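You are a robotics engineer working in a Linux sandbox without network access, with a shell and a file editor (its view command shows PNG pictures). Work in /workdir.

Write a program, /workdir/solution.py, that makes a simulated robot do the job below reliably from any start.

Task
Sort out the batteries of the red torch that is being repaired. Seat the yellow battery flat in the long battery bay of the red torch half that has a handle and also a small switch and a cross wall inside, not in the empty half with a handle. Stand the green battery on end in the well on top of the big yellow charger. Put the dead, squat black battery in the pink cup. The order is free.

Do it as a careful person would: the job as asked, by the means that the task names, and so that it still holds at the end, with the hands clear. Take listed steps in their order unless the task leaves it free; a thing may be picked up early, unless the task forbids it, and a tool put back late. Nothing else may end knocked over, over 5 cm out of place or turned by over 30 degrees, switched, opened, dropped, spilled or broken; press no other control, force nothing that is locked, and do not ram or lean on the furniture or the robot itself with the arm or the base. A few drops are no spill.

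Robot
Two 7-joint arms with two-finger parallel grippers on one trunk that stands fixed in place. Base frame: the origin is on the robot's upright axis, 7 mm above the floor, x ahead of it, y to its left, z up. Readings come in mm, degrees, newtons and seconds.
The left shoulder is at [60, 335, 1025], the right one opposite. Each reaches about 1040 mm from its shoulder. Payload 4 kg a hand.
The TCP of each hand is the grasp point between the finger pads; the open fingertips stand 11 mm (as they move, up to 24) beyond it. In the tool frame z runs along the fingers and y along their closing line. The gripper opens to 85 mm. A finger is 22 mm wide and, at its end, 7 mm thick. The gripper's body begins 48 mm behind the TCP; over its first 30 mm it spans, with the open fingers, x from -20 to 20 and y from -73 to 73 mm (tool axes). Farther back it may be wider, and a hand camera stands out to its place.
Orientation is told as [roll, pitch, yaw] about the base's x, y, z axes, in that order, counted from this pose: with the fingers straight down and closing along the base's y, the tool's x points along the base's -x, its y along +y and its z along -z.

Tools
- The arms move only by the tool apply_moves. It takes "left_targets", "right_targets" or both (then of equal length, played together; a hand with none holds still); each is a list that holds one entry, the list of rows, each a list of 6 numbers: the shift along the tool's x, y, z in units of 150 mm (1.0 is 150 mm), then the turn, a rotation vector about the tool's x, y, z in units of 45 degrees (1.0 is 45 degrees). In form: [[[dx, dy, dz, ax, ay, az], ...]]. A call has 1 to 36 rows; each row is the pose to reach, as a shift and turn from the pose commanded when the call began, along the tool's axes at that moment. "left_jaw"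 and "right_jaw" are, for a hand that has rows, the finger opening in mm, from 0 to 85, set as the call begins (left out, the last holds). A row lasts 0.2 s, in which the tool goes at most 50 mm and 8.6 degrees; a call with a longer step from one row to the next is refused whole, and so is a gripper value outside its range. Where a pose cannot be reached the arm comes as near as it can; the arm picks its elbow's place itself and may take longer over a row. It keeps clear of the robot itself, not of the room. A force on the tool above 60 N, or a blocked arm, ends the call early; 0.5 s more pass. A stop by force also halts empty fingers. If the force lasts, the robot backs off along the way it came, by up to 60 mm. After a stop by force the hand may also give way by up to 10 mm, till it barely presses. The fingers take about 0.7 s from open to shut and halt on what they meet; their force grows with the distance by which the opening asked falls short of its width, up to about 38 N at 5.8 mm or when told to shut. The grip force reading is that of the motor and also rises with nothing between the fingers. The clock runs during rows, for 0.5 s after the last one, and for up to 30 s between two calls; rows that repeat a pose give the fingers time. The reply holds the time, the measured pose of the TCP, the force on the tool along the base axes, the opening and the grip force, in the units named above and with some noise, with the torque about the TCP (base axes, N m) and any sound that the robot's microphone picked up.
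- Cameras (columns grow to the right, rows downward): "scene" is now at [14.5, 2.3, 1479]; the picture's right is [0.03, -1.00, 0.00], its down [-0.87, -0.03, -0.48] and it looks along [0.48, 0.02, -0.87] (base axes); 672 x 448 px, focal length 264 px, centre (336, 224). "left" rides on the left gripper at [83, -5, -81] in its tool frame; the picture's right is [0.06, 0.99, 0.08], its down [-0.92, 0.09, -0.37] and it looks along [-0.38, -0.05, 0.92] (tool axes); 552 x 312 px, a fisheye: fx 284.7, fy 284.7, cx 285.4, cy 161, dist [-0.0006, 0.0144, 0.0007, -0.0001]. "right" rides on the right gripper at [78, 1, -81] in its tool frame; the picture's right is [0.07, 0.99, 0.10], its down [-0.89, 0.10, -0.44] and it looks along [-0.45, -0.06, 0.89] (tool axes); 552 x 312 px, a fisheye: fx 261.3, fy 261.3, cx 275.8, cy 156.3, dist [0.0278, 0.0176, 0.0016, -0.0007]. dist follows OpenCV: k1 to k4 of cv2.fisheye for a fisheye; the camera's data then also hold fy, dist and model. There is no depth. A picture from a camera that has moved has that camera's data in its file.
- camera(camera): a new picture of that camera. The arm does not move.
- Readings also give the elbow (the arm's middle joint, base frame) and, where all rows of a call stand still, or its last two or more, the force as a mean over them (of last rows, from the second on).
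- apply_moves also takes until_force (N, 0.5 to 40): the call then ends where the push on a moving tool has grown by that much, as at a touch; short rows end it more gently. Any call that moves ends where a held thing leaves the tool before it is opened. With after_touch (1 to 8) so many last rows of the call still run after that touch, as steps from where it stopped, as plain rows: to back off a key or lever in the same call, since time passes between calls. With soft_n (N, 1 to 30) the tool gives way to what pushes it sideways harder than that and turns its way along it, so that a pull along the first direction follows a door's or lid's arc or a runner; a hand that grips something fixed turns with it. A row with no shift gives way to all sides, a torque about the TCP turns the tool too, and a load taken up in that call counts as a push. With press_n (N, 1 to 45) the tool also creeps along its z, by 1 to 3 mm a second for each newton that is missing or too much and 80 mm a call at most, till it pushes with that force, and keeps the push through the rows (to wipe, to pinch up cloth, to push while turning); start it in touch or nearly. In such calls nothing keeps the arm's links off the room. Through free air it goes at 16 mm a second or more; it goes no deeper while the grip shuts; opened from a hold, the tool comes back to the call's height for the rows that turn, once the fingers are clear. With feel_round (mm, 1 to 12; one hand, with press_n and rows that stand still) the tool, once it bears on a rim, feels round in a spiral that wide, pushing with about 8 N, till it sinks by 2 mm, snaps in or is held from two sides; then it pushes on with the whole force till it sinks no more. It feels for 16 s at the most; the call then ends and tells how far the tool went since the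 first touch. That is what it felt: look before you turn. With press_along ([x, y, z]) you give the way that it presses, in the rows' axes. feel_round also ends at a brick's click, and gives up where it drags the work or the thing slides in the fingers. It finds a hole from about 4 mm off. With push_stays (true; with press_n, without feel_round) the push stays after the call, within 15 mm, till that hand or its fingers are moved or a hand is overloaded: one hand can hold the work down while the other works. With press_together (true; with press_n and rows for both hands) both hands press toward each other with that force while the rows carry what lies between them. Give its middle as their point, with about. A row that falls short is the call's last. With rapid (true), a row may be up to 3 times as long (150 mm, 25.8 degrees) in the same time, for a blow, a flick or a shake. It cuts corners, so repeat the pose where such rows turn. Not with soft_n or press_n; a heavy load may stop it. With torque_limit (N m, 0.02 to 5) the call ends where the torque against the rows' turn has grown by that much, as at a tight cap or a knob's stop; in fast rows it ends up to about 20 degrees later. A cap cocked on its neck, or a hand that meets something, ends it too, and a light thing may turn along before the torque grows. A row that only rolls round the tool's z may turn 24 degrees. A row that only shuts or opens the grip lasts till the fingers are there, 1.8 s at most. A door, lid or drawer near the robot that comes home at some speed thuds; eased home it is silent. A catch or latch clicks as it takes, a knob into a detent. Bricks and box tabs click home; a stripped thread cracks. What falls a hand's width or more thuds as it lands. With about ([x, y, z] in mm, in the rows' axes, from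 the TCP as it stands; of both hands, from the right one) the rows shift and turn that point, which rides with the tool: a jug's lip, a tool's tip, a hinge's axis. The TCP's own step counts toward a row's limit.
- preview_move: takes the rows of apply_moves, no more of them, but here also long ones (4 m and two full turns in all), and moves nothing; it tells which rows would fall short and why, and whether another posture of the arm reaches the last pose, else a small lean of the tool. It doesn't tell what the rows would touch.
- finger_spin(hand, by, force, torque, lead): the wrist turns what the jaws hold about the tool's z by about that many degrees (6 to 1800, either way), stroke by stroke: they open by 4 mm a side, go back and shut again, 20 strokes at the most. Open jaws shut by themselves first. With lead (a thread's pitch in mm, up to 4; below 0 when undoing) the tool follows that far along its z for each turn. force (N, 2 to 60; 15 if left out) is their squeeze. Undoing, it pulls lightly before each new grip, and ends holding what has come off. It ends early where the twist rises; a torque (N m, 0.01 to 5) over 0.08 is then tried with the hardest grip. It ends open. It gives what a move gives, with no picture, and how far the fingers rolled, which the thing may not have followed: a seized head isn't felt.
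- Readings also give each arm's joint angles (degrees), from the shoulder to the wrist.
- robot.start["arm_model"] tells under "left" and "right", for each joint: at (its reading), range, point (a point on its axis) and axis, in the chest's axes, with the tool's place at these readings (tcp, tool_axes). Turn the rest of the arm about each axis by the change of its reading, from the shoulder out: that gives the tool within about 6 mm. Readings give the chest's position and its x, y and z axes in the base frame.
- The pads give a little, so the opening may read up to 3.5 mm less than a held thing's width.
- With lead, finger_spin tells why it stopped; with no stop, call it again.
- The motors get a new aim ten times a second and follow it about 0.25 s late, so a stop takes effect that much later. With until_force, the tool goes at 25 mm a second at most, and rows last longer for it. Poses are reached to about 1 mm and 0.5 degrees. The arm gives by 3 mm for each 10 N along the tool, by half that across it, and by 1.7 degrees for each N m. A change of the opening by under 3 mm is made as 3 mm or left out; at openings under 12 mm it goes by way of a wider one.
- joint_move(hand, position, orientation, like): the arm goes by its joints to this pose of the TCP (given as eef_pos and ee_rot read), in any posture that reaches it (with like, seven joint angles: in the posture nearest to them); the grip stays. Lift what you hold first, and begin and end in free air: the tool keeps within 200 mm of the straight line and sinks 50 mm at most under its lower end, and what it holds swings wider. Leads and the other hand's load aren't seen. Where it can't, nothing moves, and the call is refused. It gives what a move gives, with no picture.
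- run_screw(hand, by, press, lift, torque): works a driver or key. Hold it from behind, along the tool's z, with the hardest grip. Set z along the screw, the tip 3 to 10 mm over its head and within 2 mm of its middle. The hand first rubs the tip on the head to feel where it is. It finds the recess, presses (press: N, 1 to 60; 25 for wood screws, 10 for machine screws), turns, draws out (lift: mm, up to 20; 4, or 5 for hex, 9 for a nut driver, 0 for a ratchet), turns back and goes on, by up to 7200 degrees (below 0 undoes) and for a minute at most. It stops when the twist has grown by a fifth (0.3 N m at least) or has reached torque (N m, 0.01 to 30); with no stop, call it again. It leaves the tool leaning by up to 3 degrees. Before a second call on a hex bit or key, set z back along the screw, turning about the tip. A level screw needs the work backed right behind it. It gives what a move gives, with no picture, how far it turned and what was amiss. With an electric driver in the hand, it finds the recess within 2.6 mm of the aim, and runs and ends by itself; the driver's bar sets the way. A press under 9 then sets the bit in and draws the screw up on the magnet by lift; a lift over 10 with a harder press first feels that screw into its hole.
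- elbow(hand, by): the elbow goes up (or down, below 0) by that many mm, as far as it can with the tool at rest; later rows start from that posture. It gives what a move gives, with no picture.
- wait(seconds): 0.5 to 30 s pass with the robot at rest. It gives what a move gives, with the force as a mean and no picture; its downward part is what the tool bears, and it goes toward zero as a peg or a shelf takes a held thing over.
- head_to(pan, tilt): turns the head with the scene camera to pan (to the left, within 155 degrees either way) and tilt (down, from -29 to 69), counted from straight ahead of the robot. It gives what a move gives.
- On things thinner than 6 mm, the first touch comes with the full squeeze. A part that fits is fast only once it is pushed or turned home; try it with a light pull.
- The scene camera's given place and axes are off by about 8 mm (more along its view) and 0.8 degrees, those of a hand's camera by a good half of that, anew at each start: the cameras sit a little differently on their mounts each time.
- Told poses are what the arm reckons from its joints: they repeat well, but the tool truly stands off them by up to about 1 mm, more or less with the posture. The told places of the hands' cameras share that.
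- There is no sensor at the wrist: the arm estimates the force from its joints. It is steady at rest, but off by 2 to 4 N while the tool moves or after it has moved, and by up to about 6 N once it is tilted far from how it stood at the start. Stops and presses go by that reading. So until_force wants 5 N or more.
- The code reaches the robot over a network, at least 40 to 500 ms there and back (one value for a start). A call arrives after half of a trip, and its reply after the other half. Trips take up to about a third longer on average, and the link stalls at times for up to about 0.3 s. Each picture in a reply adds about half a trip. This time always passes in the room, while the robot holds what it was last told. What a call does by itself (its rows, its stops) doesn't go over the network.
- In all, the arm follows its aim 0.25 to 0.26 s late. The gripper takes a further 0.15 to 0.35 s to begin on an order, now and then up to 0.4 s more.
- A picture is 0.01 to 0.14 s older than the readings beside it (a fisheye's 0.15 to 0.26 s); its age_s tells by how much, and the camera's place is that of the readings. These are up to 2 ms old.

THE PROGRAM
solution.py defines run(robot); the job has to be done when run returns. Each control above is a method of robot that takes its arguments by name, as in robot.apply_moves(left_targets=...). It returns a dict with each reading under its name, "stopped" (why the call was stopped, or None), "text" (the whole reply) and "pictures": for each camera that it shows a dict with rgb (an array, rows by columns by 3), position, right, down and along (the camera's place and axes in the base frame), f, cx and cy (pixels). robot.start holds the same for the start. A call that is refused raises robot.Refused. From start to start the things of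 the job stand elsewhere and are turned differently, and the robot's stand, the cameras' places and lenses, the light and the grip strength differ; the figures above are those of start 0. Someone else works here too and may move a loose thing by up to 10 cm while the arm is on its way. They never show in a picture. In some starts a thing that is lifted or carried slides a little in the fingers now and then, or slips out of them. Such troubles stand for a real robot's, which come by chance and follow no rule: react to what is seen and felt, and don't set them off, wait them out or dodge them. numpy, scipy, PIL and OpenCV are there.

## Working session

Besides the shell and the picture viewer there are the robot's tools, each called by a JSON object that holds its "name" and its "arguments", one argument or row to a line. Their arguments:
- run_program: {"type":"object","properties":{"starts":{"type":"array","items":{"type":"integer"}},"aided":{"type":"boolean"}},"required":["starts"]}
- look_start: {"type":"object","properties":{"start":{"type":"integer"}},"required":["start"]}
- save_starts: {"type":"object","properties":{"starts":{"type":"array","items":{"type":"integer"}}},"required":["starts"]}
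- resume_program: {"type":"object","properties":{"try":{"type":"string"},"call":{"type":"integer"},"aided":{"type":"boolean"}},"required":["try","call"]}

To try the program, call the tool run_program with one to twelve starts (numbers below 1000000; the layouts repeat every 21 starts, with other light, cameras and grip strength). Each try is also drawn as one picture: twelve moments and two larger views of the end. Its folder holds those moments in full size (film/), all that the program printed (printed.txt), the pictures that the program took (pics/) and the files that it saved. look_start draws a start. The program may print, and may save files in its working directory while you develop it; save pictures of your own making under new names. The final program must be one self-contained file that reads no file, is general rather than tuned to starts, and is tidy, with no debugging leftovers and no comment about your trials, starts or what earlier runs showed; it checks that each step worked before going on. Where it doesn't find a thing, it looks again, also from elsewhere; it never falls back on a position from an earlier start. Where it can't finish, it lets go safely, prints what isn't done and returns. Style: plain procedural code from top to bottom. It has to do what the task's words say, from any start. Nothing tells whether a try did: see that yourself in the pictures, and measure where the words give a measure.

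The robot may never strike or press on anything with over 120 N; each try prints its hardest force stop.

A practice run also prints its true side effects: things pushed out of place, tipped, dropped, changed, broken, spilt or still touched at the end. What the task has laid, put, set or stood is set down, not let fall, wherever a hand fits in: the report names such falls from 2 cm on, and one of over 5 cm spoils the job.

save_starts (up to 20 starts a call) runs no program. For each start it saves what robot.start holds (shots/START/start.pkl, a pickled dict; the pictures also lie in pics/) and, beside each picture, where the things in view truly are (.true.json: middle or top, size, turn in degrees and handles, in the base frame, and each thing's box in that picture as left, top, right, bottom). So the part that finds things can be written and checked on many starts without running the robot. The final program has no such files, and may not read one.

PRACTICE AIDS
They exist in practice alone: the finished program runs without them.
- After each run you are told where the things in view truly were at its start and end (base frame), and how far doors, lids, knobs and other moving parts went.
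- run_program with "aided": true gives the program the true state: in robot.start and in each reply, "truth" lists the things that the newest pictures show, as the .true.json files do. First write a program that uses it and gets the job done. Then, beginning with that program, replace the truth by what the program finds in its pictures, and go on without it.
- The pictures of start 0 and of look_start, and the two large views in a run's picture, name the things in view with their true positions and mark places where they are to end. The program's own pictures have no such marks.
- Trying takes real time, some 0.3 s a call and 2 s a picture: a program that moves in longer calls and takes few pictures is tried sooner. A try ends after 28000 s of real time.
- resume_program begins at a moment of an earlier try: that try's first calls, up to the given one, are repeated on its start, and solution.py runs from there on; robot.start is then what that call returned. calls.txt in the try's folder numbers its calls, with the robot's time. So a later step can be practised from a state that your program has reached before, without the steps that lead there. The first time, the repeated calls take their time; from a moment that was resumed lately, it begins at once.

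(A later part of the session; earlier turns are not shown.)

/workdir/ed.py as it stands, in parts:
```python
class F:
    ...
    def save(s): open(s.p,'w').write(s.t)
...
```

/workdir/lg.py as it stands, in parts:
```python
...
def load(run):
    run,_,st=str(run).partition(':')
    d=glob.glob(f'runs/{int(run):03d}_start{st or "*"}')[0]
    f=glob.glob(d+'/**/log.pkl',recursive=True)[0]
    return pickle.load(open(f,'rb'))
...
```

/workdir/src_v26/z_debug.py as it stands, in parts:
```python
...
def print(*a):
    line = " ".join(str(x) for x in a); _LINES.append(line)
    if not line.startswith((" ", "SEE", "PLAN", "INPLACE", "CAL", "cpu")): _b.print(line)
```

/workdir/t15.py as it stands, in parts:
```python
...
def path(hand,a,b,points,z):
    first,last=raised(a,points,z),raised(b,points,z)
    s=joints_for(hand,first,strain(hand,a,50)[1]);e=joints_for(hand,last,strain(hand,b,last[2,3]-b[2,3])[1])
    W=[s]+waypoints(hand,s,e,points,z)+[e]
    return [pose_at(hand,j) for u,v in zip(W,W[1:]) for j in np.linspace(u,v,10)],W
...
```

{"name": "run_program", "arguments": {
  "starts": [83,84,85,86,87,88,89,90,91,92,93,97],
  "aided": false
}}

```text
start 83: the program ran to its end; ended at 653 s after 336 calls; force stops 0; side effects: none; picture: runs/028_start83/film.png
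truly, at the start (base frame, mm): yellow battery middle [763.0, -137.0, 777.0], turned -16.0 degrees; torch battery bay top [596.0, 102.0, 767.0], turned -95.0 degrees; green battery middle [573.0, 241.0, 777.0], turned 150.0 degrees; tool stand middle [1205.0, 144.0, 788.0], turned 75.0 degrees; black battery middle [530.0, -315.0, 779.0], turned -106.0 degrees; heap s cup top [574.0, -527.0, 766.0], turned -106.0 degrees; motor shaft middle [616.0, -194.0, 799.0], turned to 0.0 degrees (shut 0.0, open 360.0); fan motor middle [637.0, -128.0, 813.0], turned -108.0 degrees; motor cable middle [535.0, -118.0, 764.0]; red wire middle [549.0, -204.0, 764.0]; motor lead middle [552.0, -130.0, 766.0]; motor lead middle [544.0, -103.0, 764.0]; torch case middle [616.0, 80.0, 775.0], turned -95.0 degrees; charging board middle [596.0, -197.0, 765.0], turned -33.0 degrees; mains cable middle [479.0, -326.0, 744.0]; torch strap middle [512.0, -373.0, 763.0], its own corners [[558.0, -424.0, 763.0], [486.0, -309.0, 763.0], [468.0, -320.0, 760.0], [540.0, -435.0, 763.0]], 100% lying open
truly, at the end (base frame, mm): yellow battery middle [598.0, 105.0, 782.0], turned -95.0 degrees; torch battery bay top [598.0, 104.0, 767.0], turned -95.0 degrees; green battery middle [712.0, 570.0, 841.0], turned 133.0 degrees; tool stand middle [1205.0, 144.0, 788.0], turned 75.0 degrees; black battery middle [577.0, -532.0, 791.0], turned 151.0 degrees; heap s cup top [576.0, -530.0, 766.0], turned -105.0 degrees; charger switch middle [620.0, 566.0, 842.0], slid to 0.0 (shut 0.0, open 12.0); plastic cup middle [576.0, -530.0, 807.0], turned -105.0 degrees
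truly, parts that move: motor shaft turns from 0 (shut) to 360 (open) degrees: 0 at the start, 0 to 0 on the way, 0 at the end; charger switch slides from 0 (shut) to 12 (open) mm: 0 at the start, 0 to 0 on the way, 0 at the end; carton flap turns from 0 (shut) to 150 (open) degrees: -0 at the start, -0 to -0 on the way, -0 at the end; meter power key slides from 0 (shut) to 2 (open) mm: -0 at the start, -0 to -0 on the way, -0 at the end; plus contact spring slides from 0 (shut) to 3 (open) mm: -0 at the start, -0 to -0 on the way, -0 at the end; torch switch slides from 0 (shut) to 8 (open) mm: 0 at the start, 0 to 0 on the way, 0 at the end; minus contact spring slides from 0 (shut) to 3 (open) mm: -0 at the start, -0 to -0 on the way, -0 at the end; tool drawer slides from 0 (shut) to 260 (open) mm: -0 at the start, -0 to -0 on the way, -0 at the end
Done: the green battery into the charger.
Done: the yellow battery into the torch.
Done: the black battery into the cup.

start 84: the program ran to its end; ended at 830 s after 378 calls; force stops 0; side effects: torch head tipped; torch head was pushed out of place; heap s cup was pushed out of place; picture: runs/028_start84/film.png
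truly, at the start (base frame, mm): yellow battery middle [603.0, -169.0, 768.0], turned -9.0 degrees; torch battery bay top [563.0, 192.0, 758.0], turned -87.0 degrees; green battery middle [510.0, 346.0, 768.0], turned 98.0 degrees; charger well top [560.0, 652.0, 785.0], turned 67.0 degrees; tool stand middle [1182.0, 227.0, 779.0], turned -176.0 degrees; black battery middle [550.0, -230.0, 770.0], turned -98.0 degrees; heap s cup top [632.0, -421.0, 757.0], turned -99.0 degrees; torch case middle [586.0, 173.0, 766.0], turned -87.0 degrees; motor shaft middle [620.0, -99.0, 790.0], turned to 0.0 degrees (shut 0.0, open 360.0); fan motor middle [632.0, -31.0, 804.0], turned -100.0 degrees; black wire middle [544.0, -113.0, 755.0]; red wire middle [554.0, -117.0, 754.0]; motor lead middle [551.0, -47.0, 758.0]; motor lead middle [550.0, -35.0, 760.0]; motor cable middle [526.0, -29.0, 754.0]; torch switch middle [535.0, 98.0, 769.0], slid to 0.0 (shut 0.0, open 8.0)
truly, at the end (base frame, mm): yellow battery middle [564.0, 195.0, 773.0], turned -87.0 degrees; torch battery bay top [564.0, 194.0, 758.0], turned -87.0 degrees; green battery middle [559.0, 649.0, 832.0], turned 73.0 degrees; tool stand middle [1182.0, 227.0, 779.0], turned -176.0 degrees; black battery middle [620.0, -398.0, 770.0], turned 176.0 degrees; heap s cup top [641.0, -490.0, 757.0], turned -67.0 degrees
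truly, parts that move: motor shaft turns from 0 (shut) to 360 (open) degrees: 0 at the start, 0 to 0 on the way, 0 at the end; torch switch slides from 0 (shut) to 8 (open) mm: 0 at the start, 0 to 0 on the way, 0 at the end; charger switch slides from 0 (shut) to 12 (open) mm: -0 at the start, -0 to -0 on the way, -0 at the end; carton flap turns from 0 (shut) to 150 (open) degrees: -0 at the start, -0 to -0 on the way, -0 at the end; meter power key slides from 0 (shut) to 2 (open) mm: -0 at the start, -0 to -0 on the way, -0 at the end; iron mains switch turns from -12 (shut) to 12 (open) degrees: -12 at the start, -12 to -12 on the way, -12 at the end; tool drawer slides from 0 (shut) to 260 (open) mm: -0 at the start, -0 to -0 on the way, -0 at the end; minus contact spring slides from 0 (shut) to 3 (open) mm: -0 at the start, -0 to 1.1 on the way, 1 at the end
The yellow battery slipped out of the fingers.
The black battery slipped out of the fingers.
No hand can take the black battery where it lies.
No hand can take the black battery where it lies.
Done: the green battery into the charger.
Done: the yellow battery into the torch.
Not done: the black battery into the cup.

start 85: the program ran to its end; ended at 537 s after 260 calls; force stops 0; side effects: none; picture: runs/028_start85/film.png
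truly, at the start (base frame, mm): yellow battery middle [626.0, -111.0, 781.0], turned -5.0 degrees; torch battery bay top [559.0, 246.0, 771.0], turned -83.0 degrees; green battery middle [539.0, 411.0, 781.0], turned 2.0 degrees; charger well top [535.0, 717.0, 798.0], turned 42.0 degrees; tool stand middle [1171.0, 546.0, 792.0], turned 73.0 degrees; black battery middle [578.0, -176.0, 783.0], turned -94.0 degrees; heap s cup top [671.0, -360.0, 770.0], turned -82.0 degrees; torch case middle [583.0, 228.0, 779.0], turned -83.0 degrees; fan motor middle [645.0, 28.0, 817.0], turned -96.0 degrees; pink wire middle [530.0, 503.0, 767.0]; motor lead middle [549.0, 23.0, 768.0]; wooden block middle [649.0, 67.0, 773.0], turned -96.0 degrees; motor cable middle [551.0, 10.0, 768.0]; cable offcut middle [698.0, 112.0, 769.0]; motor lead middle [563.0, 7.0, 770.0]; multimeter middle [764.0, 374.0, 789.0], turned 115.0 degrees
truly, at the end (base frame, mm): yellow battery middle [556.0, 251.0, 786.0], turned -82.0 degrees; torch battery bay top [557.0, 250.0, 771.0], turned -82.0 degrees; green battery middle [536.0, 718.0, 845.0], turned -161.0 degrees; tool stand middle [1171.0, 546.0, 792.0], turned 73.0 degrees; black battery middle [670.0, -358.0, 795.0], turned 177.0 degrees; charger switch middle [541.0, 626.0, 847.0], slid to -0.0 (shut 0.0, open 12.0); pink wire middle [530.0, 503.0, 767.0]; black cable middle [442.0, 534.0, 746.0]
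truly, parts that move: charger switch slides from 0 (shut) to 12 (open) mm: 0 at the start, 0 to 0 on the way, -0 at the end; carton flap turns from 0 (shut) to 150 (open) degrees: -0 at the start, -0 to -0 on the way, -0 at the end; meter power key slides from 0 (shut) to 2 (open) mm: -0 at the start, -0 to -0 on the way, -0 at the end; iron mains switch turns from -12 (shut) to 12 (open) degrees: -12 at the start, -12 to -12 on the way, -12 at the end; tool drawer slides from 0 (shut) to 260 (open) mm: 0 at the start, 0 to 0 on the way, 0 at the end; minus contact spring slides from 0 (shut) to 3 (open) mm: -0 at the start, -0 to 1 on the way, 1 at the end; plus contact spring slides from 0 (shut) to 3 (open) mm: -0 at the start, -0 to 1 on the way, 1 at the end; torch switch slides from 0 (shut) to 8 (open) mm: 0 at the start, 0 to 0 on the way, 0 at the end
Done: the green battery into the charger.
Done: the yellow battery into the torch.
Done: the black battery into the cup.

start 86: the program ran to its end; ended at 637 s after 283 calls; force stops 0; side effects: none; picture: runs/028_start86/film.png
truly, at the start (base frame, mm): yellow battery middle [557.0, -319.0, 781.0], turned -19.0 degrees; torch battery bay top [578.0, 43.0, 771.0], turned -97.0 degrees; green battery middle [551.0, 193.0, 781.0], turned -92.0 degrees; charger well top [649.0, 426.0, 797.0], turned 100.0 degrees; tool stand middle [1243.0, 219.0, 792.0], turned 32.0 degrees; black battery middle [495.0, -371.0, 783.0], turned -108.0 degrees; heap s cup top [501.0, -594.0, 770.0], turned -82.0 degrees; motor shaft middle [585.0, -253.0, 803.0], turned to 0.0 degrees (shut 0.0, open 360.0); red wire middle [518.0, -260.0, 767.0]; fan motor middle [609.0, -188.0, 817.0], turned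 -110.0 degrees; motor cable middle [514.0, -184.0, 768.0]; motor lead middle [525.0, -190.0, 770.0]; charging board middle [566.0, -255.0, 769.0], turned -35.0 degrees; mains cable middle [444.0, -380.0, 748.0]; motor lead middle [505.0, -110.0, 765.0]; torch strap middle [475.0, -428.0, 767.0], its own corners [[518.0, -481.0, 767.0], [451.0, -363.0, 767.0], [433.0, -373.0, 763.0], [500.0, -491.0, 767.0]], 100% lying open
truly, at the end (base frame, mm): yellow battery middle [577.0, 44.0, 786.0], turned -96.0 degrees; torch battery bay top [577.0, 43.0, 771.0], turned -96.0 degrees; green battery middle [649.0, 426.0, 844.0], turned -78.0 degrees; charger well top [649.0, 426.0, 797.0], turned 100.0 degrees; tool stand middle [1243.0, 219.0, 792.0], turned 32.0 degrees; black battery middle [500.0, -594.0, 795.0], turned 149.0 degrees; heap s cup top [501.0, -594.0, 770.0], turned -82.0 degrees; plastic cup middle [501.0, -594.0, 811.0], turned -82.0 degrees; torch strap middle [475.0, -428.0, 767.0], its own corners [[518.0, -481.0, 768.0], [451.0, -363.0, 767.0], [433.0, -373.0, 763.0], [500.0, -491.0, 768.0]], 100% lying open
truly, parts that move: motor shaft turns from 0 (shut) to 360 (open) degrees: 0 at the start, 0 to 0 on the way, 0 at the end; charger switch slides from 0 (shut) to 12 (open) mm: 0 at the start, 0 to 0 on the way, 0 at the end; carton flap turns from 0 (shut) to 150 (open) degrees: -0 at the start, -0 to -0 on the way, -0 at the end; meter power key slides from 0 (shut) to 2 (open) mm: -0 at the start, -0 to -0 on the way, -0 at the end; plus contact spring slides from 0 (shut) to 3 (open) mm: -0 at the start, -0 to 1 on the way, 1 at the end; minus contact spring slides from 0 (shut) to 3 (open) mm: -0 at the start, -0 to 1 on the way, 1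 at the end; tool drawer slides from 0 (shut) to 260 (open) mm: -0 at the start, -0 to -0 on the way, -0 at the end; iron mains switch turns from -12 (shut) to 12 (open) degrees: -12 at the start, -12 to -12 on the way, -12 at the end
The green battery slipped out of the fingers.
Done: the green battery into the charger.
Done: the yellow battery into the torch.
Done: the black battery into the cup.

start 87: the program ran to its end; ended at 507 s after 260 calls; force stops 0; side effects: none; picture: runs/028_start87/film.png
truly, at the start (base frame, mm): yellow battery middle [590.0, -115.0, 781.0], turned -7.0 degrees; torch battery bay top [536.0, 244.0, 770.0], turned -85.0 degrees; green battery middle [484.0, 395.0, 781.0], turned 23.0 degrees; charger well top [551.0, 644.0, 797.0], turned -91.0 degrees; tool stand middle [1155.0, 337.0, 792.0], turned -17.0 degrees; black battery middle [540.0, -178.0, 783.0], turned -96.0 degrees; heap s cup top [593.0, -374.0, 770.0], turned -86.0 degrees; motor shaft middle [604.0, -45.0, 802.0], turned to 0.0 degrees (shut 0.0, open 360.0); black wire middle [530.0, -62.0, 767.0]; fan motor middle [614.0, 24.0, 817.0], turned -98.0 degrees; red wire middle [540.0, -65.0, 767.0]; motor cable middle [515.0, 13.0, 767.0]; motor lead middle [527.0, 13.0, 768.0]; torch case middle [559.0, 225.0, 779.0], turned -85.0 degrees; charging board middle [586.0, -50.0, 768.0], turned -23.0 degrees; motor lead middle [496.0, 60.0, 765.0]
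truly, at the end (base frame, mm): yellow battery middle [536.0, 250.0, 786.0], turned -85.0 degrees; torch battery bay top [537.0, 249.0, 770.0], turned -85.0 degrees; green battery middle [550.0, 645.0, 844.0], turned 100.0 degrees; charger well top [551.0, 644.0, 797.0], turned -91.0 degrees; tool stand middle [1155.0, 337.0, 792.0], turned -17.0 degrees; black battery middle [594.0, -377.0, 795.0], turned -178.0 degrees; heap s cup top [594.0, -374.0, 770.0], turned -86.0 degrees; charger switch middle [480.0, 701.0, 845.0], slid to 0.0 (shut 0.0, open 12.0); battery charger middle [525.0, 649.0, 803.0], turned -89.0 degrees; pink wire middle [516.0, 502.0, 767.0]; black cable middle [429.0, 536.0, 746.0]
truly, parts that move: motor shaft turns from 0 (shut) to 360 (open) degrees: 0 at the start, 0 to 0 on the way, 0 at the end; charger switch slides from 0 (shut) to 12 (open) mm: 0 at the start, 0 to 0 on the way, 0 at the end; carton flap turns from 0 (shut) to 150 (open) degrees: -0 at the start, -0 to -0 on the way, -0 at the end; meter power key slides from 0 (shut) to 2 (open) mm: -0 at the start, -0 to -0 on the way, -0 at the end; iron mains switch turns from -12 (shut) to 12 (open) degrees: -12 at the start, -12 to -12 on the way, -12 at the end; minus contact spring slides from 0 (shut) to 3 (open) mm: -0 at the start, -0 to 1 on the way, 1 at the end; plus contact spring slides from 0 (shut) to 3 (open) mm: -0 at the start, -0 to 1 on the way, 1 at the end; torch switch slides from 0 (shut) to 8 (open) mm: 0 at the start, 0 to 0 on the way, 0 at the end
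Done: the green battery into the charger.
Done: the yellow battery into the torch.
Done: the black battery into the cup.

start 88: the program ran to its end; ended at 515 s after 257 calls; force stops 0; side effects: none; picture: runs/028_start88/film.png
truly, at the start (base frame, mm): yellow battery middle [648.0, -133.0, 777.0], turned -8.0 degrees; torch battery bay top [598.0, 226.0, 767.0], turned -86.0 degrees; green battery middle [573.0, 396.0, 777.0], turned 4.0 degrees; tool stand middle [1199.0, 526.0, 788.0], turned -79.0 degrees; black battery middle [597.0, -196.0, 779.0], turned -97.0 degrees; heap s cup top [664.0, -385.0, 766.0], turned -69.0 degrees; red wire middle [598.0, -83.0, 764.0]; mains cable middle [548.0, -215.0, 744.0]; motor shaft middle [663.0, -63.0, 799.0], turned to 0.0 degrees (shut 0.0, open 360.0); torch strap middle [588.0, -256.0, 763.0], its own corners [[641.0, -300.0, 763.0], [552.0, -197.0, 763.0], [537.0, -210.0, 760.0], [626.0, -313.0, 764.0]], 100% lying open; motor cable middle [573.0, -3.0, 764.0]; motor lead middle [591.0, -12.0, 767.0]; motor lead middle [583.0, 5.0, 766.0]; fan motor middle [673.0, 5.0, 813.0], turned -99.0 degrees; charging board middle [644.0, -68.0, 765.0], turned -24.0 degrees; torn strap end middle [673.0, -178.0, 763.0], its own corners [[651.0, -186.0, 763.0], [691.0, -191.0, 763.0], [694.0, -170.0, 763.0], [654.0, -165.0, 763.0]], 100% lying open
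truly, at the end (base frame, mm): yellow battery middle [584.0, 232.0, 782.0], turned -84.0 degrees; torch battery bay top [583.0, 231.0, 767.0], turned -84.0 degrees; green battery middle [621.0, 666.0, 841.0], turned -36.0 degrees; tool stand middle [1199.0, 526.0, 788.0], turned -79.0 degrees; black battery middle [666.0, -384.0, 791.0], turned 178.0 degrees; heap s cup top [664.0, -385.0, 766.0], turned -70.0 degrees
truly, parts that move: motor shaft turns from 0 (shut) to 360 (open) degrees: 0 at the start, 0 to 0 on the way, 0 at the end; charger switch slides from 0 (shut) to 12 (open) mm: 0 at the start, 0 to 0 on the way, 0 at the end; carton flap turns from 0 (shut) to 150 (open) degrees: -0 at the start, -0 to -0 on the way, -0 at the end; meter power key slides from 0 (shut) to 2 (open) mm: -0 at the start, -0 to -0 on the way, -0 at the end; plus contact spring slides from 0 (shut) to 3 (open) mm: -0 at the start, -0 to 1 on the way, 1 at the end; minus contact spring slides from 0 (shut) to 3 (open) mm: -0 at the start, -0 to 1 on the way, 1 at the end; iron mains switch turns from -12 (shut) to 12 (open) degrees: -12 at the start, -12 to -12 on the way, -12 at the end; tool drawer slides from 0 (shut) to 260 (open) mm: -0 at the start, -0 to -0 on the way, -0 at the end
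Done: the green battery into the charger.
Done: the yellow battery into the torch.
Done: the black battery into the cup.

start 89: the program ran to its end; ended at 559 s after 256 calls; force stops 0; side effects: none; picture: runs/028_start89/film.png
truly, at the start (base frame, mm): yellow battery middle [634.0, -137.0, 775.0], turned -7.0 degrees; torch battery bay top [518.0, 243.0, 765.0], turned -78.0 degrees; green battery middle [565.0, 384.0, 775.0], turned 15.0 degrees; charger well top [583.0, 670.0, 791.0], turned 73.0 degrees; tool stand middle [1160.0, 215.0, 786.0], turned 108.0 degrees; black battery middle [584.0, -201.0, 777.0], turned -96.0 degrees; heap s cup top [642.0, -422.0, 764.0], turned -78.0 degrees; torch case middle [543.0, 227.0, 773.0], turned -78.0 degrees; black wire middle [573.0, -85.0, 762.0]; red wire middle [583.0, -88.0, 761.0]; motor shaft middle [648.0, -67.0, 796.0], turned to 0.0 degrees (shut 0.0, open 360.0); motor cable middle [558.0, -10.0, 762.0]; mains cable middle [536.0, -220.0, 742.0]; motor lead middle [574.0, -13.0, 764.0]; fan motor middle [657.0, 1.0, 811.0], turned -98.0 degrees; torch switch middle [506.0, 146.0, 776.0], slid to 0.0 (shut 0.0, open 8.0)
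truly, at the end (base frame, mm): yellow battery middle [521.0, 248.0, 780.0], turned -78.0 degrees; torch battery bay top [521.0, 246.0, 765.0], turned -78.0 degrees; green battery middle [584.0, 673.0, 839.0], turned -106.0 degrees; charger well top [583.0, 670.0, 791.0], turned 73.0 degrees; tool stand middle [1160.0, 215.0, 786.0], turned 108.0 degrees; black battery middle [642.0, -422.0, 789.0], turned -178.0 degrees; heap s cup top [642.0, -421.0, 764.0], turned -77.0 degrees; charger switch middle [635.0, 595.0, 840.0], slid to -0.0 (shut 0.0, open 12.0)
truly, parts that move: motor shaft turns from 0 (shut) to 360 (open) degrees: 0 at the start, 0 to 0 on the way, 0 at the end; torch switch slides from 0 (shut) to 8 (open) mm: 0 at the start, 0 to 0 on the way, 0 at the end; charger switch slides from 0 (shut) to 12 (open) mm: 0 at the start, 0 to 0 on the way, -0 at the end; meter power key slides from 0 (shut) to 2 (open) mm: -0 at the start, -0 to -0 on the way, -0 at the end; carton flap turns from 0 (shut) to 150 (open) degrees: -0 at the start, -0 to -0 on the way, -0 at the end; tool drawer slides from 0 (shut) to 260 (open) mm: -0 at the start, -0 to -0 on the way, -0 at the end; iron mains switch turns from -12 (shut) to 12 (open) degrees: -12 at the start, -12 to -12 on the way, -12 at the end; plus contact spring slides from 0 (shut) to 3 (open) mm: -0 at the start, -0 to 1 on the way, 1 at the end
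Done: the green battery into the charger.
Done: the yellow battery into the torch.
Done: the black battery into the cup.

start 90: the program ran to its end; ended at 556 s after 278 calls; force stops 0; side effects: none; picture: runs/028_start90/film.png
truly, at the start (base frame, mm): yellow battery middle [628.0, -245.0, 771.0], turned -15.0 degrees; torch battery bay top [621.0, 117.0, 761.0], turned -93.0 degrees; green battery middle [604.0, 248.0, 771.0], turned -18.0 degrees; tool stand middle [1318.0, 254.0, 782.0], turned -102.0 degrees; black battery middle [570.0, -302.0, 773.0], turned -104.0 degrees; heap s cup top [592.0, -527.0, 760.0], turned -107.0 degrees; motor cable middle [583.0, -123.0, 767.0]; red wire middle [584.0, -190.0, 758.0]; motor lead middle [582.0, -111.0, 759.0]; motor shaft middle [651.0, -178.0, 793.0], turned to 0.0 degrees (shut 0.0, open 360.0); motor lead middle [559.0, -73.0, 755.0]; mains cable middle [519.0, -314.0, 738.0]; fan motor middle [670.0, -111.0, 807.0], turned -106.0 degrees; charging board middle [632.0, -181.0, 759.0], turned -31.0 degrees; torch strap middle [554.0, -360.0, 757.0], its own corners [[601.0, -410.0, 757.0], [525.0, -297.0, 757.0], [508.0, -309.0, 754.0], [584.0, -421.0, 757.0]], 100% lying open; torn strap end middle [647.0, -293.0, 757.0], its own corners [[625.0, -298.0, 757.0], [664.0, -308.0, 757.0], [669.0, -288.0, 757.0], [630.0, -278.0, 757.0]], 100% lying open
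truly, at the end (base frame, mm): yellow battery middle [619.0, 125.0, 776.0], turned -93.0 degrees; torch battery bay top [619.0, 123.0, 761.0], turned -93.0 degrees; green battery middle [666.0, 567.0, 835.0], turned 116.0 degrees; charger well top [665.0, 570.0, 787.0], turned -66.0 degrees; tool stand middle [1318.0, 254.0, 782.0], turned -102.0 degrees; black battery middle [596.0, -532.0, 785.0], turned 152.0 degrees; heap s cup top [593.0, -529.0, 760.0], turned -107.0 degrees; charger switch middle [577.0, 593.0, 836.0], slid to 0.0 (shut 0.0, open 12.0); plastic cup middle [593.0, -529.0, 801.0], turned -107.0 degrees
truly, parts that move: motor shaft turns from 0 (shut) to 360 (open) degrees: 0 at the start, 0 to 0 on the way, 0 at the end; charger switch slides from 0 (shut) to 12 (open) mm: 0 at the start, 0 to 0 on the way, 0 at the end; carton flap turns from 0 (shut) to 150 (open) degrees: -0 at the start, -0 to -0 on the way, -0 at the end; meter power key slides from 0 (shut) to 2 (open) mm: -0 at the start, -0 to -0 on the way, -0 at the end; plus contact spring slides from 0 (shut) to 3 (open) mm: -0 at the start, -0 to -0 on the way, -0 at the end; minus contact spring slides from 0 (shut) to 3 (open) mm: -0 at the start, -0 to -0 on the way, -0 at the end; torch switch slides from 0 (shut) to 8 (open) mm: 0 at the start, 0 to 0 on the way, 0 at the end; tool drawer slides from 0 (shut) to 260 (open) mm: -0 at the start, -0 to -0 on the way, -0 at the end
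Done: the green battery into the charger.
Done: the yellow battery into the torch.
Done: the black battery into the cup.

start 91: the program ran to its end; ended at 522 s after 262 calls; force stops 0; side effects: none; picture: runs/028_start91/film.png
truly, at the start (base frame, mm): yellow battery middle [654.0, -233.0, 772.0], turned -11.0 degrees; torch battery bay top [592.0, 157.0, 761.0], turned -97.0 degrees; green battery middle [614.0, 288.0, 772.0], turned 11.0 degrees; charger well top [641.0, 525.0, 788.0], turned -122.0 degrees; tool stand middle [1268.0, 94.0, 783.0], turned -173.0 degrees; black battery middle [599.0, -292.0, 774.0], turned -100.0 degrees; heap s cup top [658.0, -488.0, 761.0], turned -85.0 degrees; motor cable middle [604.0, -114.0, 767.0]; torch switch middle [549.0, 70.0, 773.0], slid to 0.0 (shut 0.0, open 8.0); motor lead middle [618.0, -117.0, 765.0]; motor lead middle [573.0, -42.0, 756.0]; motor shaft middle [673.0, -164.0, 793.0], turned to 0.0 degrees (shut 0.0, open 360.0); torch case middle [610.0, 135.0, 770.0], turned -97.0 degrees; fan motor middle [688.0, -97.0, 808.0], turned -102.0 degrees; mains cable middle [549.0, -308.0, 739.0]; charging board middle [654.0, -168.0, 759.0], turned -27.0 degrees
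truly, at the end (base frame, mm): yellow battery middle [592.0, 162.0, 777.0], turned -97.0 degrees; torch battery bay top [592.0, 160.0, 761.0], turned -97.0 degrees; green battery middle [640.0, 524.0, 835.0], turned 60.0 degrees; charger well top [641.0, 525.0, 788.0], turned -122.0 degrees; tool stand middle [1268.0, 94.0, 783.0], turned -173.0 degrees; black battery middle [657.0, -486.0, 786.0], turned 175.0 degrees; heap s cup top [657.0, -488.0, 761.0], turned -85.0 degrees; charger switch middle [611.0, 611.0, 836.0], slid to 0.0 (shut 0.0, open 12.0)
truly, parts that move: torch switch slides from 0 (shut) to 8 (open) mm: 0 at the start, 0 to 0 on the way, 0 at the end; motor shaft turns from 0 (shut) to 360 (open) degrees: 0 at the start, 0 to 0 on the way, 0 at the end; charger switch slides from 0 (shut) to 12 (open) mm: 0 at the start, 0 to 0 on the way, 0 at the end; carton flap turns from 0 (shut) to 150 (open) degrees: -0 at the start, -0 to -0 on the way, -0 at the end; meter power key slides from 0 (shut) to 2 (open) mm: -0 at the start, -0 to -0 on the way, -0 at the end; plus contact spring slides from 0 (shut) to 3 (open) mm: -0 at the start, -0 to -0 on the way, -0 at the end; minus contact spring slides from 0 (shut) to 3 (open) mm: -0 at the start, -0 to -0 on the way, -0 at the end; tool drawer slides from 0 (shut) to 260 (open) mm: -0 at the start, -0 to -0 on the way, -0 at the end
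Done: the green battery into the charger.
Done: the yellow battery into the torch.
Done: the black battery into the cup.

start 92: the program ran to its end; ended at 501 s after 262 calls; force stops 0; side effects: none; picture: runs/028_start92/film.png
truly, at the start (base frame, mm): yellow battery middle [610.0, -264.0, 777.0], turned -17.0 degrees; torch battery bay top [621.0, 99.0, 766.0], turned -95.0 degrees; green battery middle [629.0, 256.0, 777.0], turned -5.0 degrees; charger well top [670.0, 514.0, 792.0], turned 129.0 degrees; tool stand middle [1304.0, 152.0, 788.0], turned 31.0 degrees; black battery middle [549.0, -317.0, 779.0], turned -106.0 degrees; heap s cup top [557.0, -544.0, 766.0], turned -107.0 degrees; mains cable middle [497.0, -327.0, 743.0]; motor shaft middle [636.0, -198.0, 798.0], turned to 0.0 degrees (shut 0.0, open 360.0); torch strap middle [530.0, -375.0, 762.0], its own corners [[575.0, -427.0, 763.0], [504.0, -311.0, 763.0], [487.0, -321.0, 759.0], [557.0, -437.0, 763.0]], 100% lying open; motor cable middle [562.0, -130.0, 763.0]; motor lead middle [574.0, -138.0, 766.0]; motor lead middle [564.0, -116.0, 763.0]; fan motor middle [658.0, -132.0, 813.0], turned -108.0 degrees; charging board middle [617.0, -200.0, 764.0], turned -33.0 degrees
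truly, at the end (base frame, mm): yellow battery middle [619.0, 102.0, 782.0], turned -95.0 degrees; torch battery bay top [619.0, 100.0, 766.0], turned -95.0 degrees; green battery middle [671.0, 513.0, 840.0], turned 130.0 degrees; charger well top [670.0, 514.0, 792.0], turned 129.0 degrees; tool stand middle [1304.0, 152.0, 788.0], turned 31.0 degrees; black battery middle [563.0, -543.0, 791.0], turned 150.0 degrees; heap s cup top [560.0, -544.0, 766.0], turned -107.0 degrees; plastic cup middle [560.0, -544.0, 807.0], turned -107.0 degrees
truly, parts that move: motor shaft turns from 0 (shut) to 360 (open) degrees: 0 at the start, 0 to 0 on the way, 0 at the end; charger switch slides from 0 (shut) to 12 (open) mm: 0 at the start, 0 to 0 on the way, 0 at the end; carton flap turns from 0 (shut) to 150 (open) degrees: -0 at the start, -0 to -0 on the way, -0 at the end; meter power key slides from 0 (shut) to 2 (open) mm: -0 at the start, -0 to -0 on the way, -0 at the end; plus contact spring slides from 0 (shut) to 3 (open) mm: -0 at the start, -0 to -0 on the way, -0 at the end; minus contact spring slides from 0 (shut) to 3 (open) mm: -0 at the start, -0 to -0 on the way, -0 at the end; torch switch slides from 0 (shut) to 8 (open) mm: 0 at the start, 0 to 0 on the way, 0 at the end; tool drawer slides from 0 (shut) to 260 (open) mm: -0 at the start, -0 to -0 on the way, -0 at the end
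Done: the green battery into the charger.
Done: the yellow battery into the torch.
Done: the black battery into the cup.

start 93: the program ran to its end; ended at 609 s after 256 calls; force stops 0; side effects: none; picture: runs/028_start93/film.png
truly, at the start (base frame, mm): yellow battery middle [619.0, -141.0, 776.0], turned -7.0 degrees; torch battery bay top [567.0, 218.0, 766.0], turned -85.0 degrees; green battery middle [531.0, 338.0, 776.0], turned -7.0 degrees; tool stand middle [1249.0, 243.0, 787.0], turned 65.0 degrees; black battery middle [569.0, -205.0, 778.0], turned -96.0 degrees; heap s cup top [640.0, -424.0, 765.0], turned -71.0 degrees; red wire middle [569.0, -91.0, 763.0]; mains cable middle [520.0, -224.0, 743.0]; motor shaft middle [634.0, -69.0, 802.0], turned to 0.0 degrees (shut 0.0, open 360.0); torch strap middle [560.0, -264.0, 762.0], its own corners [[614.0, -308.0, 762.0], [524.0, -206.0, 762.0], [508.0, -219.0, 759.0], [598.0, -321.0, 763.0]], 100% lying open; motor cable middle [549.0, -18.0, 763.0]; motor lead middle [562.0, -22.0, 765.0]; motor lead middle [548.0, -4.0, 762.0]; fan motor middle [644.0, 0.0, 812.0], turned -98.0 degrees; charging board middle [615.0, -77.0, 764.0], turned -23.0 degrees; torn strap end middle [644.0, -186.0, 762.0], its own corners [[623.0, -194.0, 762.0], [663.0, -199.0, 762.0], [665.0, -178.0, 762.0], [626.0, -173.0, 762.0]], 100% lying open
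truly, at the end (base frame, mm): yellow battery middle [564.0, 222.0, 781.0], turned -86.0 degrees; torch battery bay top [564.0, 221.0, 766.0], turned -86.0 degrees; green battery middle [653.0, 534.0, 840.0], turned -76.0 degrees; charger well top [653.0, 534.0, 792.0], turned -77.0 degrees; tool stand middle [1249.0, 243.0, 787.0], turned 65.0 degrees; black battery middle [641.0, -424.0, 790.0], turned 178.0 degrees; heap s cup top [640.0, -424.0, 765.0], turned -71.0 degrees; charger switch middle [571.0, 573.0, 841.0], slid to 0.0 (shut 0.0, open 12.0)
truly, parts that move: motor shaft turns from 0 (shut) to 360 (open) degrees: 0 at the start, 0 to 0 on the way, 0 at the end; charger switch slides from 0 (shut) to 12 (open) mm: 0 at the start, 0 to 0 on the way, 0 at the end; carton flap turns from 0 (shut) to 150 (open) degrees: -0 at the start, -0 to -0 on the way, -0 at the end; meter power key slides from 0 (shut) to 2 (open) mm: -0 at the start, -0 to -0 on the way, -0 at the end; iron mains switch turns from -12 (shut) to 12 (open) degrees: -12 at the start, -12 to -12 on the way, -12 at the end; tool drawer slides from 0 (shut) to 260 (open) mm: -0 at the start, -0 to -0 on the way, -0 at the end; minus contact spring slides from 0 (shut) to 3 (open) mm: -0 at the start, -0 to 1 on the way, 1 at the end; plus contact spring slides from 0 (shut) to 3 (open) mm: -0 at the start, -0 to 1 on the way, 1 at the end
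Done: the green battery into the charger.
Done: the yellow battery into the torch.
Done: the black battery into the cup.

start 97: the program ran to its end; ended at 509 s after 261 calls; force stops 0; side effects: none; picture: runs/028_start97/film.png
truly, at the start (base frame, mm): yellow battery middle [536.0, -265.0, 772.0], turned -17.0 degrees; torch battery bay top [544.0, 98.0, 761.0], turned -95.0 degrees; green battery middle [513.0, 291.0, 772.0], turned -93.0 degrees; tool stand middle [1264.0, 230.0, 782.0], turned -83.0 degrees; black battery middle [475.0, -319.0, 773.0], turned -106.0 degrees; heap s cup top [496.0, -546.0, 760.0], turned -93.0 degrees; motor shaft middle [562.0, -197.0, 795.0], turned to 0.0 degrees (shut 0.0, open 360.0); torch case middle [563.0, 76.0, 769.0], turned -95.0 degrees; red wire middle [495.0, -207.0, 758.0]; fan motor middle [583.0, -131.0, 807.0], turned -108.0 degrees; motor lead middle [510.0, -146.0, 764.0]; torch strap middle [457.0, -376.0, 757.0], its own corners [[502.0, -428.0, 758.0], [431.0, -313.0, 757.0], [414.0, -323.0, 754.0], [485.0, -439.0, 758.0]], 100% lying open; mains cable middle [424.0, -330.0, 738.0]; motor cable middle [482.0, -122.0, 758.0]; charging board middle [542.0, -201.0, 759.0], turned -33.0 degrees; torn strap end middle [553.0, -313.0, 757.0], its own corners [[531.0, -318.0, 757.0], [569.0, -329.0, 757.0], [575.0, -309.0, 757.0], [537.0, -297.0, 757.0]], 100% lying open
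truly, at the end (base frame, mm): yellow battery middle [547.0, 100.0, 777.0], turned -94.0 degrees; torch battery bay top [548.0, 98.0, 761.0], turned -94.0 degrees; green battery middle [590.0, 534.0, 835.0], turned 17.0 degrees; charger well top [591.0, 535.0, 787.0], turned -26.0 degrees; tool stand middle [1264.0, 230.0, 782.0], turned -83.0 degrees; black battery middle [495.0, -546.0, 785.0], turned 148.0 degrees; heap s cup top [496.0, -546.0, 760.0], turned -93.0 degrees; charger switch middle [509.0, 495.0, 836.0], slid to 0.0 (shut 0.0, open 12.0); plastic cup middle [496.0, -546.0, 802.0], turned -93.0 degrees; battery charger middle [575.0, 514.0, 794.0], turned -24.0 degrees
truly, parts that move: motor shaft turns from 0 (shut) to 360 (open) degrees: 0 at the start, 0 to 0 on the way, 0 at the end; charger switch slides from 0 (shut) to 12 (open) mm: 0 at the start, 0 to 0 on the way, 0 at the end; carton flap turns from 0 (shut) to 150 (open) degrees: -0 at the start, -0 to -0 on the way, -0 at the end; meter power key slides from 0 (shut) to 2 (open) mm: -0 at the start, -0 to -0 on the way, -0 at the end; plus contact spring slides from 0 (shut) to 3 (open) mm: -0 at the start, -0 to 1 on the way, 1 at the end; tool drawer slides from 0 (shut) to 260 (open) mm: -0 at the start, -0 to -0 on the way, -0 at the end; iron mains switch turns from -12 (shut) to 12 (open) degrees: -12 at the start, -12 to -12 on the way, -12 at the end; minus contact spring slides from 0 (shut) to 3 (open) mm: -0 at the start, -0 to 1 on the way, 1 at the end
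Done: the green battery into the charger.
Done: the yellow battery into the torch.
Done: the black battery into the cup.
```

View /workdir/runs/028_start84/film.png

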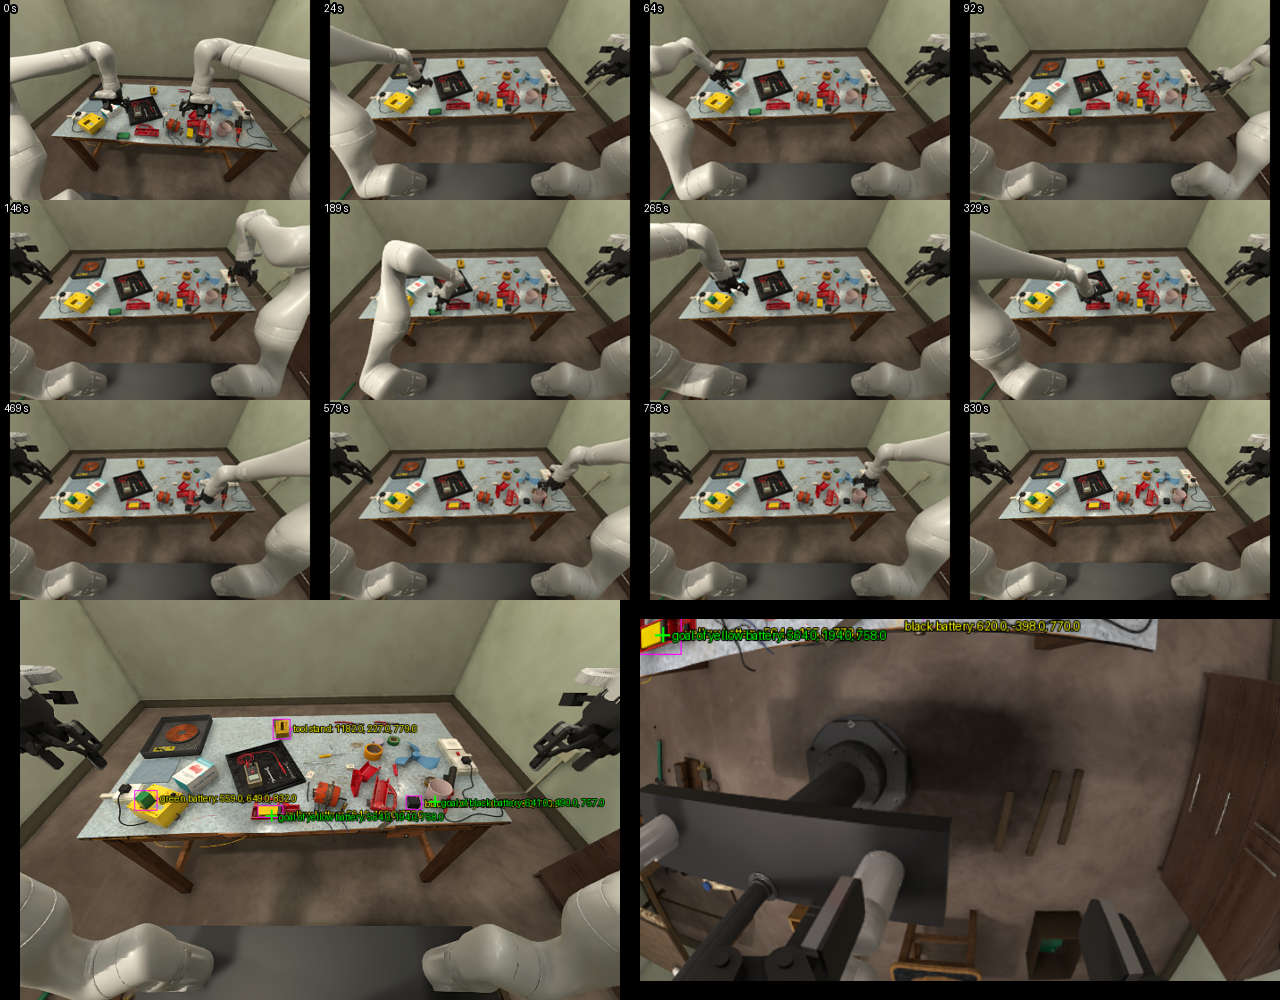

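```bash
cd /workdir && cat > pc.py <<'EOF'
import sys,glob,json,os
from PIL import Image, ImageDraw
d=glob.glob(f'runs/{int(sys.argv[1]):03d}_start{sys.argv[2]}')[0]
calls=[l.split() for l in open(d+'/calls.txt')]
cams=[c for c in calls if c[-1]=='camera']
pics=sorted(f for f in glob.glob(d+'/pics/*.png') if '/000_' not in f)
if len(sys.argv)==4:
    it=iter(pics); o=[]
    for c in calls:
        s=f"{c[0]}:{c[1]}{c[-1][0]}"
        if c[-1]=='camera':
            f=next(it); s+=f"[{os.path.basename(f)[:5]} {[round(v) for v in json.load(open(f[:-3]+'json'))['position']]}]\n"
        if int(c[0])>=int(sys.argv[3]): o.append(s)
    print(' '.join(o))
else:
    sel=[(c,f) for c,f in zip(cams,pics) if c[0] in sys.argv[3:]]
    im=Image.new('RGB',(1104,312*((len(sel)+1)//2)))
    for i,(c,f) in enumerate(sel):
        p=Image.open(f).convert('RGB').resize((552,312)); ImageDraw.Draw(p).text((3,3),' '.join(c[:2]),fill=(255,255,0)); im.paste(p,((i%2)*552,(i//2)*312))
    im.save('/tmp/pc.png')
EOF
python3 pc.py 28 84 195
```

```text
195:451.5j 196:453.1w 197:453.4c[235_r [634, -452, 1057]]
 198:457.4j 199:459.0w 200:459.4c[238_r [535, -172, 1013]]
 201:461.7j 202:463.2w 203:463.5c[241_r [555, -259, 1013]]
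 204:468.8a 205:471.7j 206:474.7j 207:480.5a 208:482.1w 209:482.4c[248_r [661, -241, 864]]
 210:487.1a 211:489.7a 212:491.4a 213:494.3j 214:497.2j 215:499.9j 216:503.5j 217:506.1a 218:507.6w 219:507.9c[259_r [561, -144, 915]]
 220:509.4a 221:512.7a 222:514.0w 223:516.3a 224:518.7a 225:521.1a 226:526.1j 227:530.3j 228:531.8w 229:532.2c[270_r [639, -369, 1058]]
 230:534.2j 231:535.7w 232:536.0c[273_r [625, -458, 1058]]
 233:539.0j 234:540.6w 235:540.9c[276_r [577, -122, 1012]]
 236:543.0j 237:544.6w 238:544.9c[279_r [604, -208, 1013]]
 239:549.1a 240:551.9j 241:556.9a 242:558.5w 243:558.8c[285_r [627, -101, 924]]
 244:562.5a 245:564.7a 246:566.9a 247:569.1j 248:570.4w 249:573.0a 250:575.5j 251:577.1w 252:577.4c[294_r [638, -369, 1058]]
 253:579.4j 254:580.9w 255:581.2c[298_r [625, -458, 1058]]
 256:583.4j 257:584.9w 258:585.3c[301_r [653, -441, 1058]]
 259:587.2j 260:588.7w 261:589.0c[304_r [629, -528, 1058]]
 262:591.6j 263:593.1w 264:593.5c[307_r [630, -279, 1012]]
 265:595.5j 266:597.0w 267:597.4c[310_r [631, -369, 1012]]
 268:602.9a 269:605.7j 270:608.4j 271:614.3a 272:615.8w 273:616.1c[317_r [618, -513, 855]]
 274:618.2a 275:620.6a 276:624.2j 277:625.8w 278:626.1c[322_r [653, -441, 1057]]
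 279:628.0j 280:629.5w 281:629.8c[325_r [630, -528, 1057]]
 282:632.3j 283:633.9w 284:634.2c[328_r [624, -345, 1013]]
 285:636.3j 286:637.8w 287:638.2c[331_r [615, -435, 1013]]
 288:643.8a 289:646.7j 290:649.4j 291:655.2a 292:656.7w 293:657.1c[338_r [618, -514, 855]]
 294:659.8a 295:661.9a 296:664.3a 297:667.9j 298:669.4w 299:669.8c[344_r [653, -441, 1057]]
 300:671.7j 301:673.2w 302:673.6c[347_r [629, -528, 1058]]
 303:676.1j 304:677.6w 305:678.0c[350_r [624, -346, 1013]]
 306:680.1j 307:681.6w 308:681.9c[354_r [615, -435, 1013]]
 309:687.3a 310:690.2j 311:693.0j 312:698.8a 313:700.3w 314:700.6c[360_r [619, -511, 864]]
 315:703.9a 316:705.9a 317:708.2a 318:712.0j 319:713.5w 320:713.8c[366_r [652, -440, 1058]]
 321:715.8j 322:717.3w 323:717.6c[369_r [629, -528, 1058]]
 324:720.1j 325:721.6w 326:721.9c[373_r [624, -345, 1013]]
 327:724.0j 328:725.5w 329:725.9c[376_r [614, -435, 1013]]
 330:730.9a 331:734.0j 332:736.9j 333:742.7a 334:744.3w 335:744.6c[382_r [620, -503, 882]]
 336:749.5a 337:751.8a 338:754.0a 339:758.1j 340:759.6w 341:760.0c[389_r [653, -441, 1058]]
 342:761.9j 343:763.4w 344:763.8c[392_r [629, -528, 1058]]
 345:766.0j 346:767.5w 347:767.9c[395_r [624, -346, 1013]]
 348:770.0j 349:771.5w 350:771.8c[398_r [615, -436, 1013]]
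 351:779.1j 352:783.1j 353:784.6w 354:785.0c[402_l [534, 694, 1058]]
 355:786.9j 356:788.5w 357:788.8c[405_l [582, 618, 1059]]
 358:792.1j 359:793.7w 360:794.0c[408_l [578, 241, 1013]]
 361:796.3j 362:797.8w 363:798.2c[411_l [556, 155, 1013]]
 364:801.7j 365:804.6j 366:808.5j 367:810.1w 368:810.4c[417_r [653, -439, 1057]]
 369:812.4j 370:813.9w 371:814.3c[420_r [630, -526, 1057]]
 372:816.5j 373:818.1w 374:818.4c[423_r [625, -346, 1012]]
 375:820.5j 376:822.0w 377:822.5c[426_r [614, -435, 1013]]
 378:829.8j
```

```bash
cd /workdir && python3 pc.py 28 84 203 209 219 229 238 243 252 267 273 293
```

```text
(no output)
```

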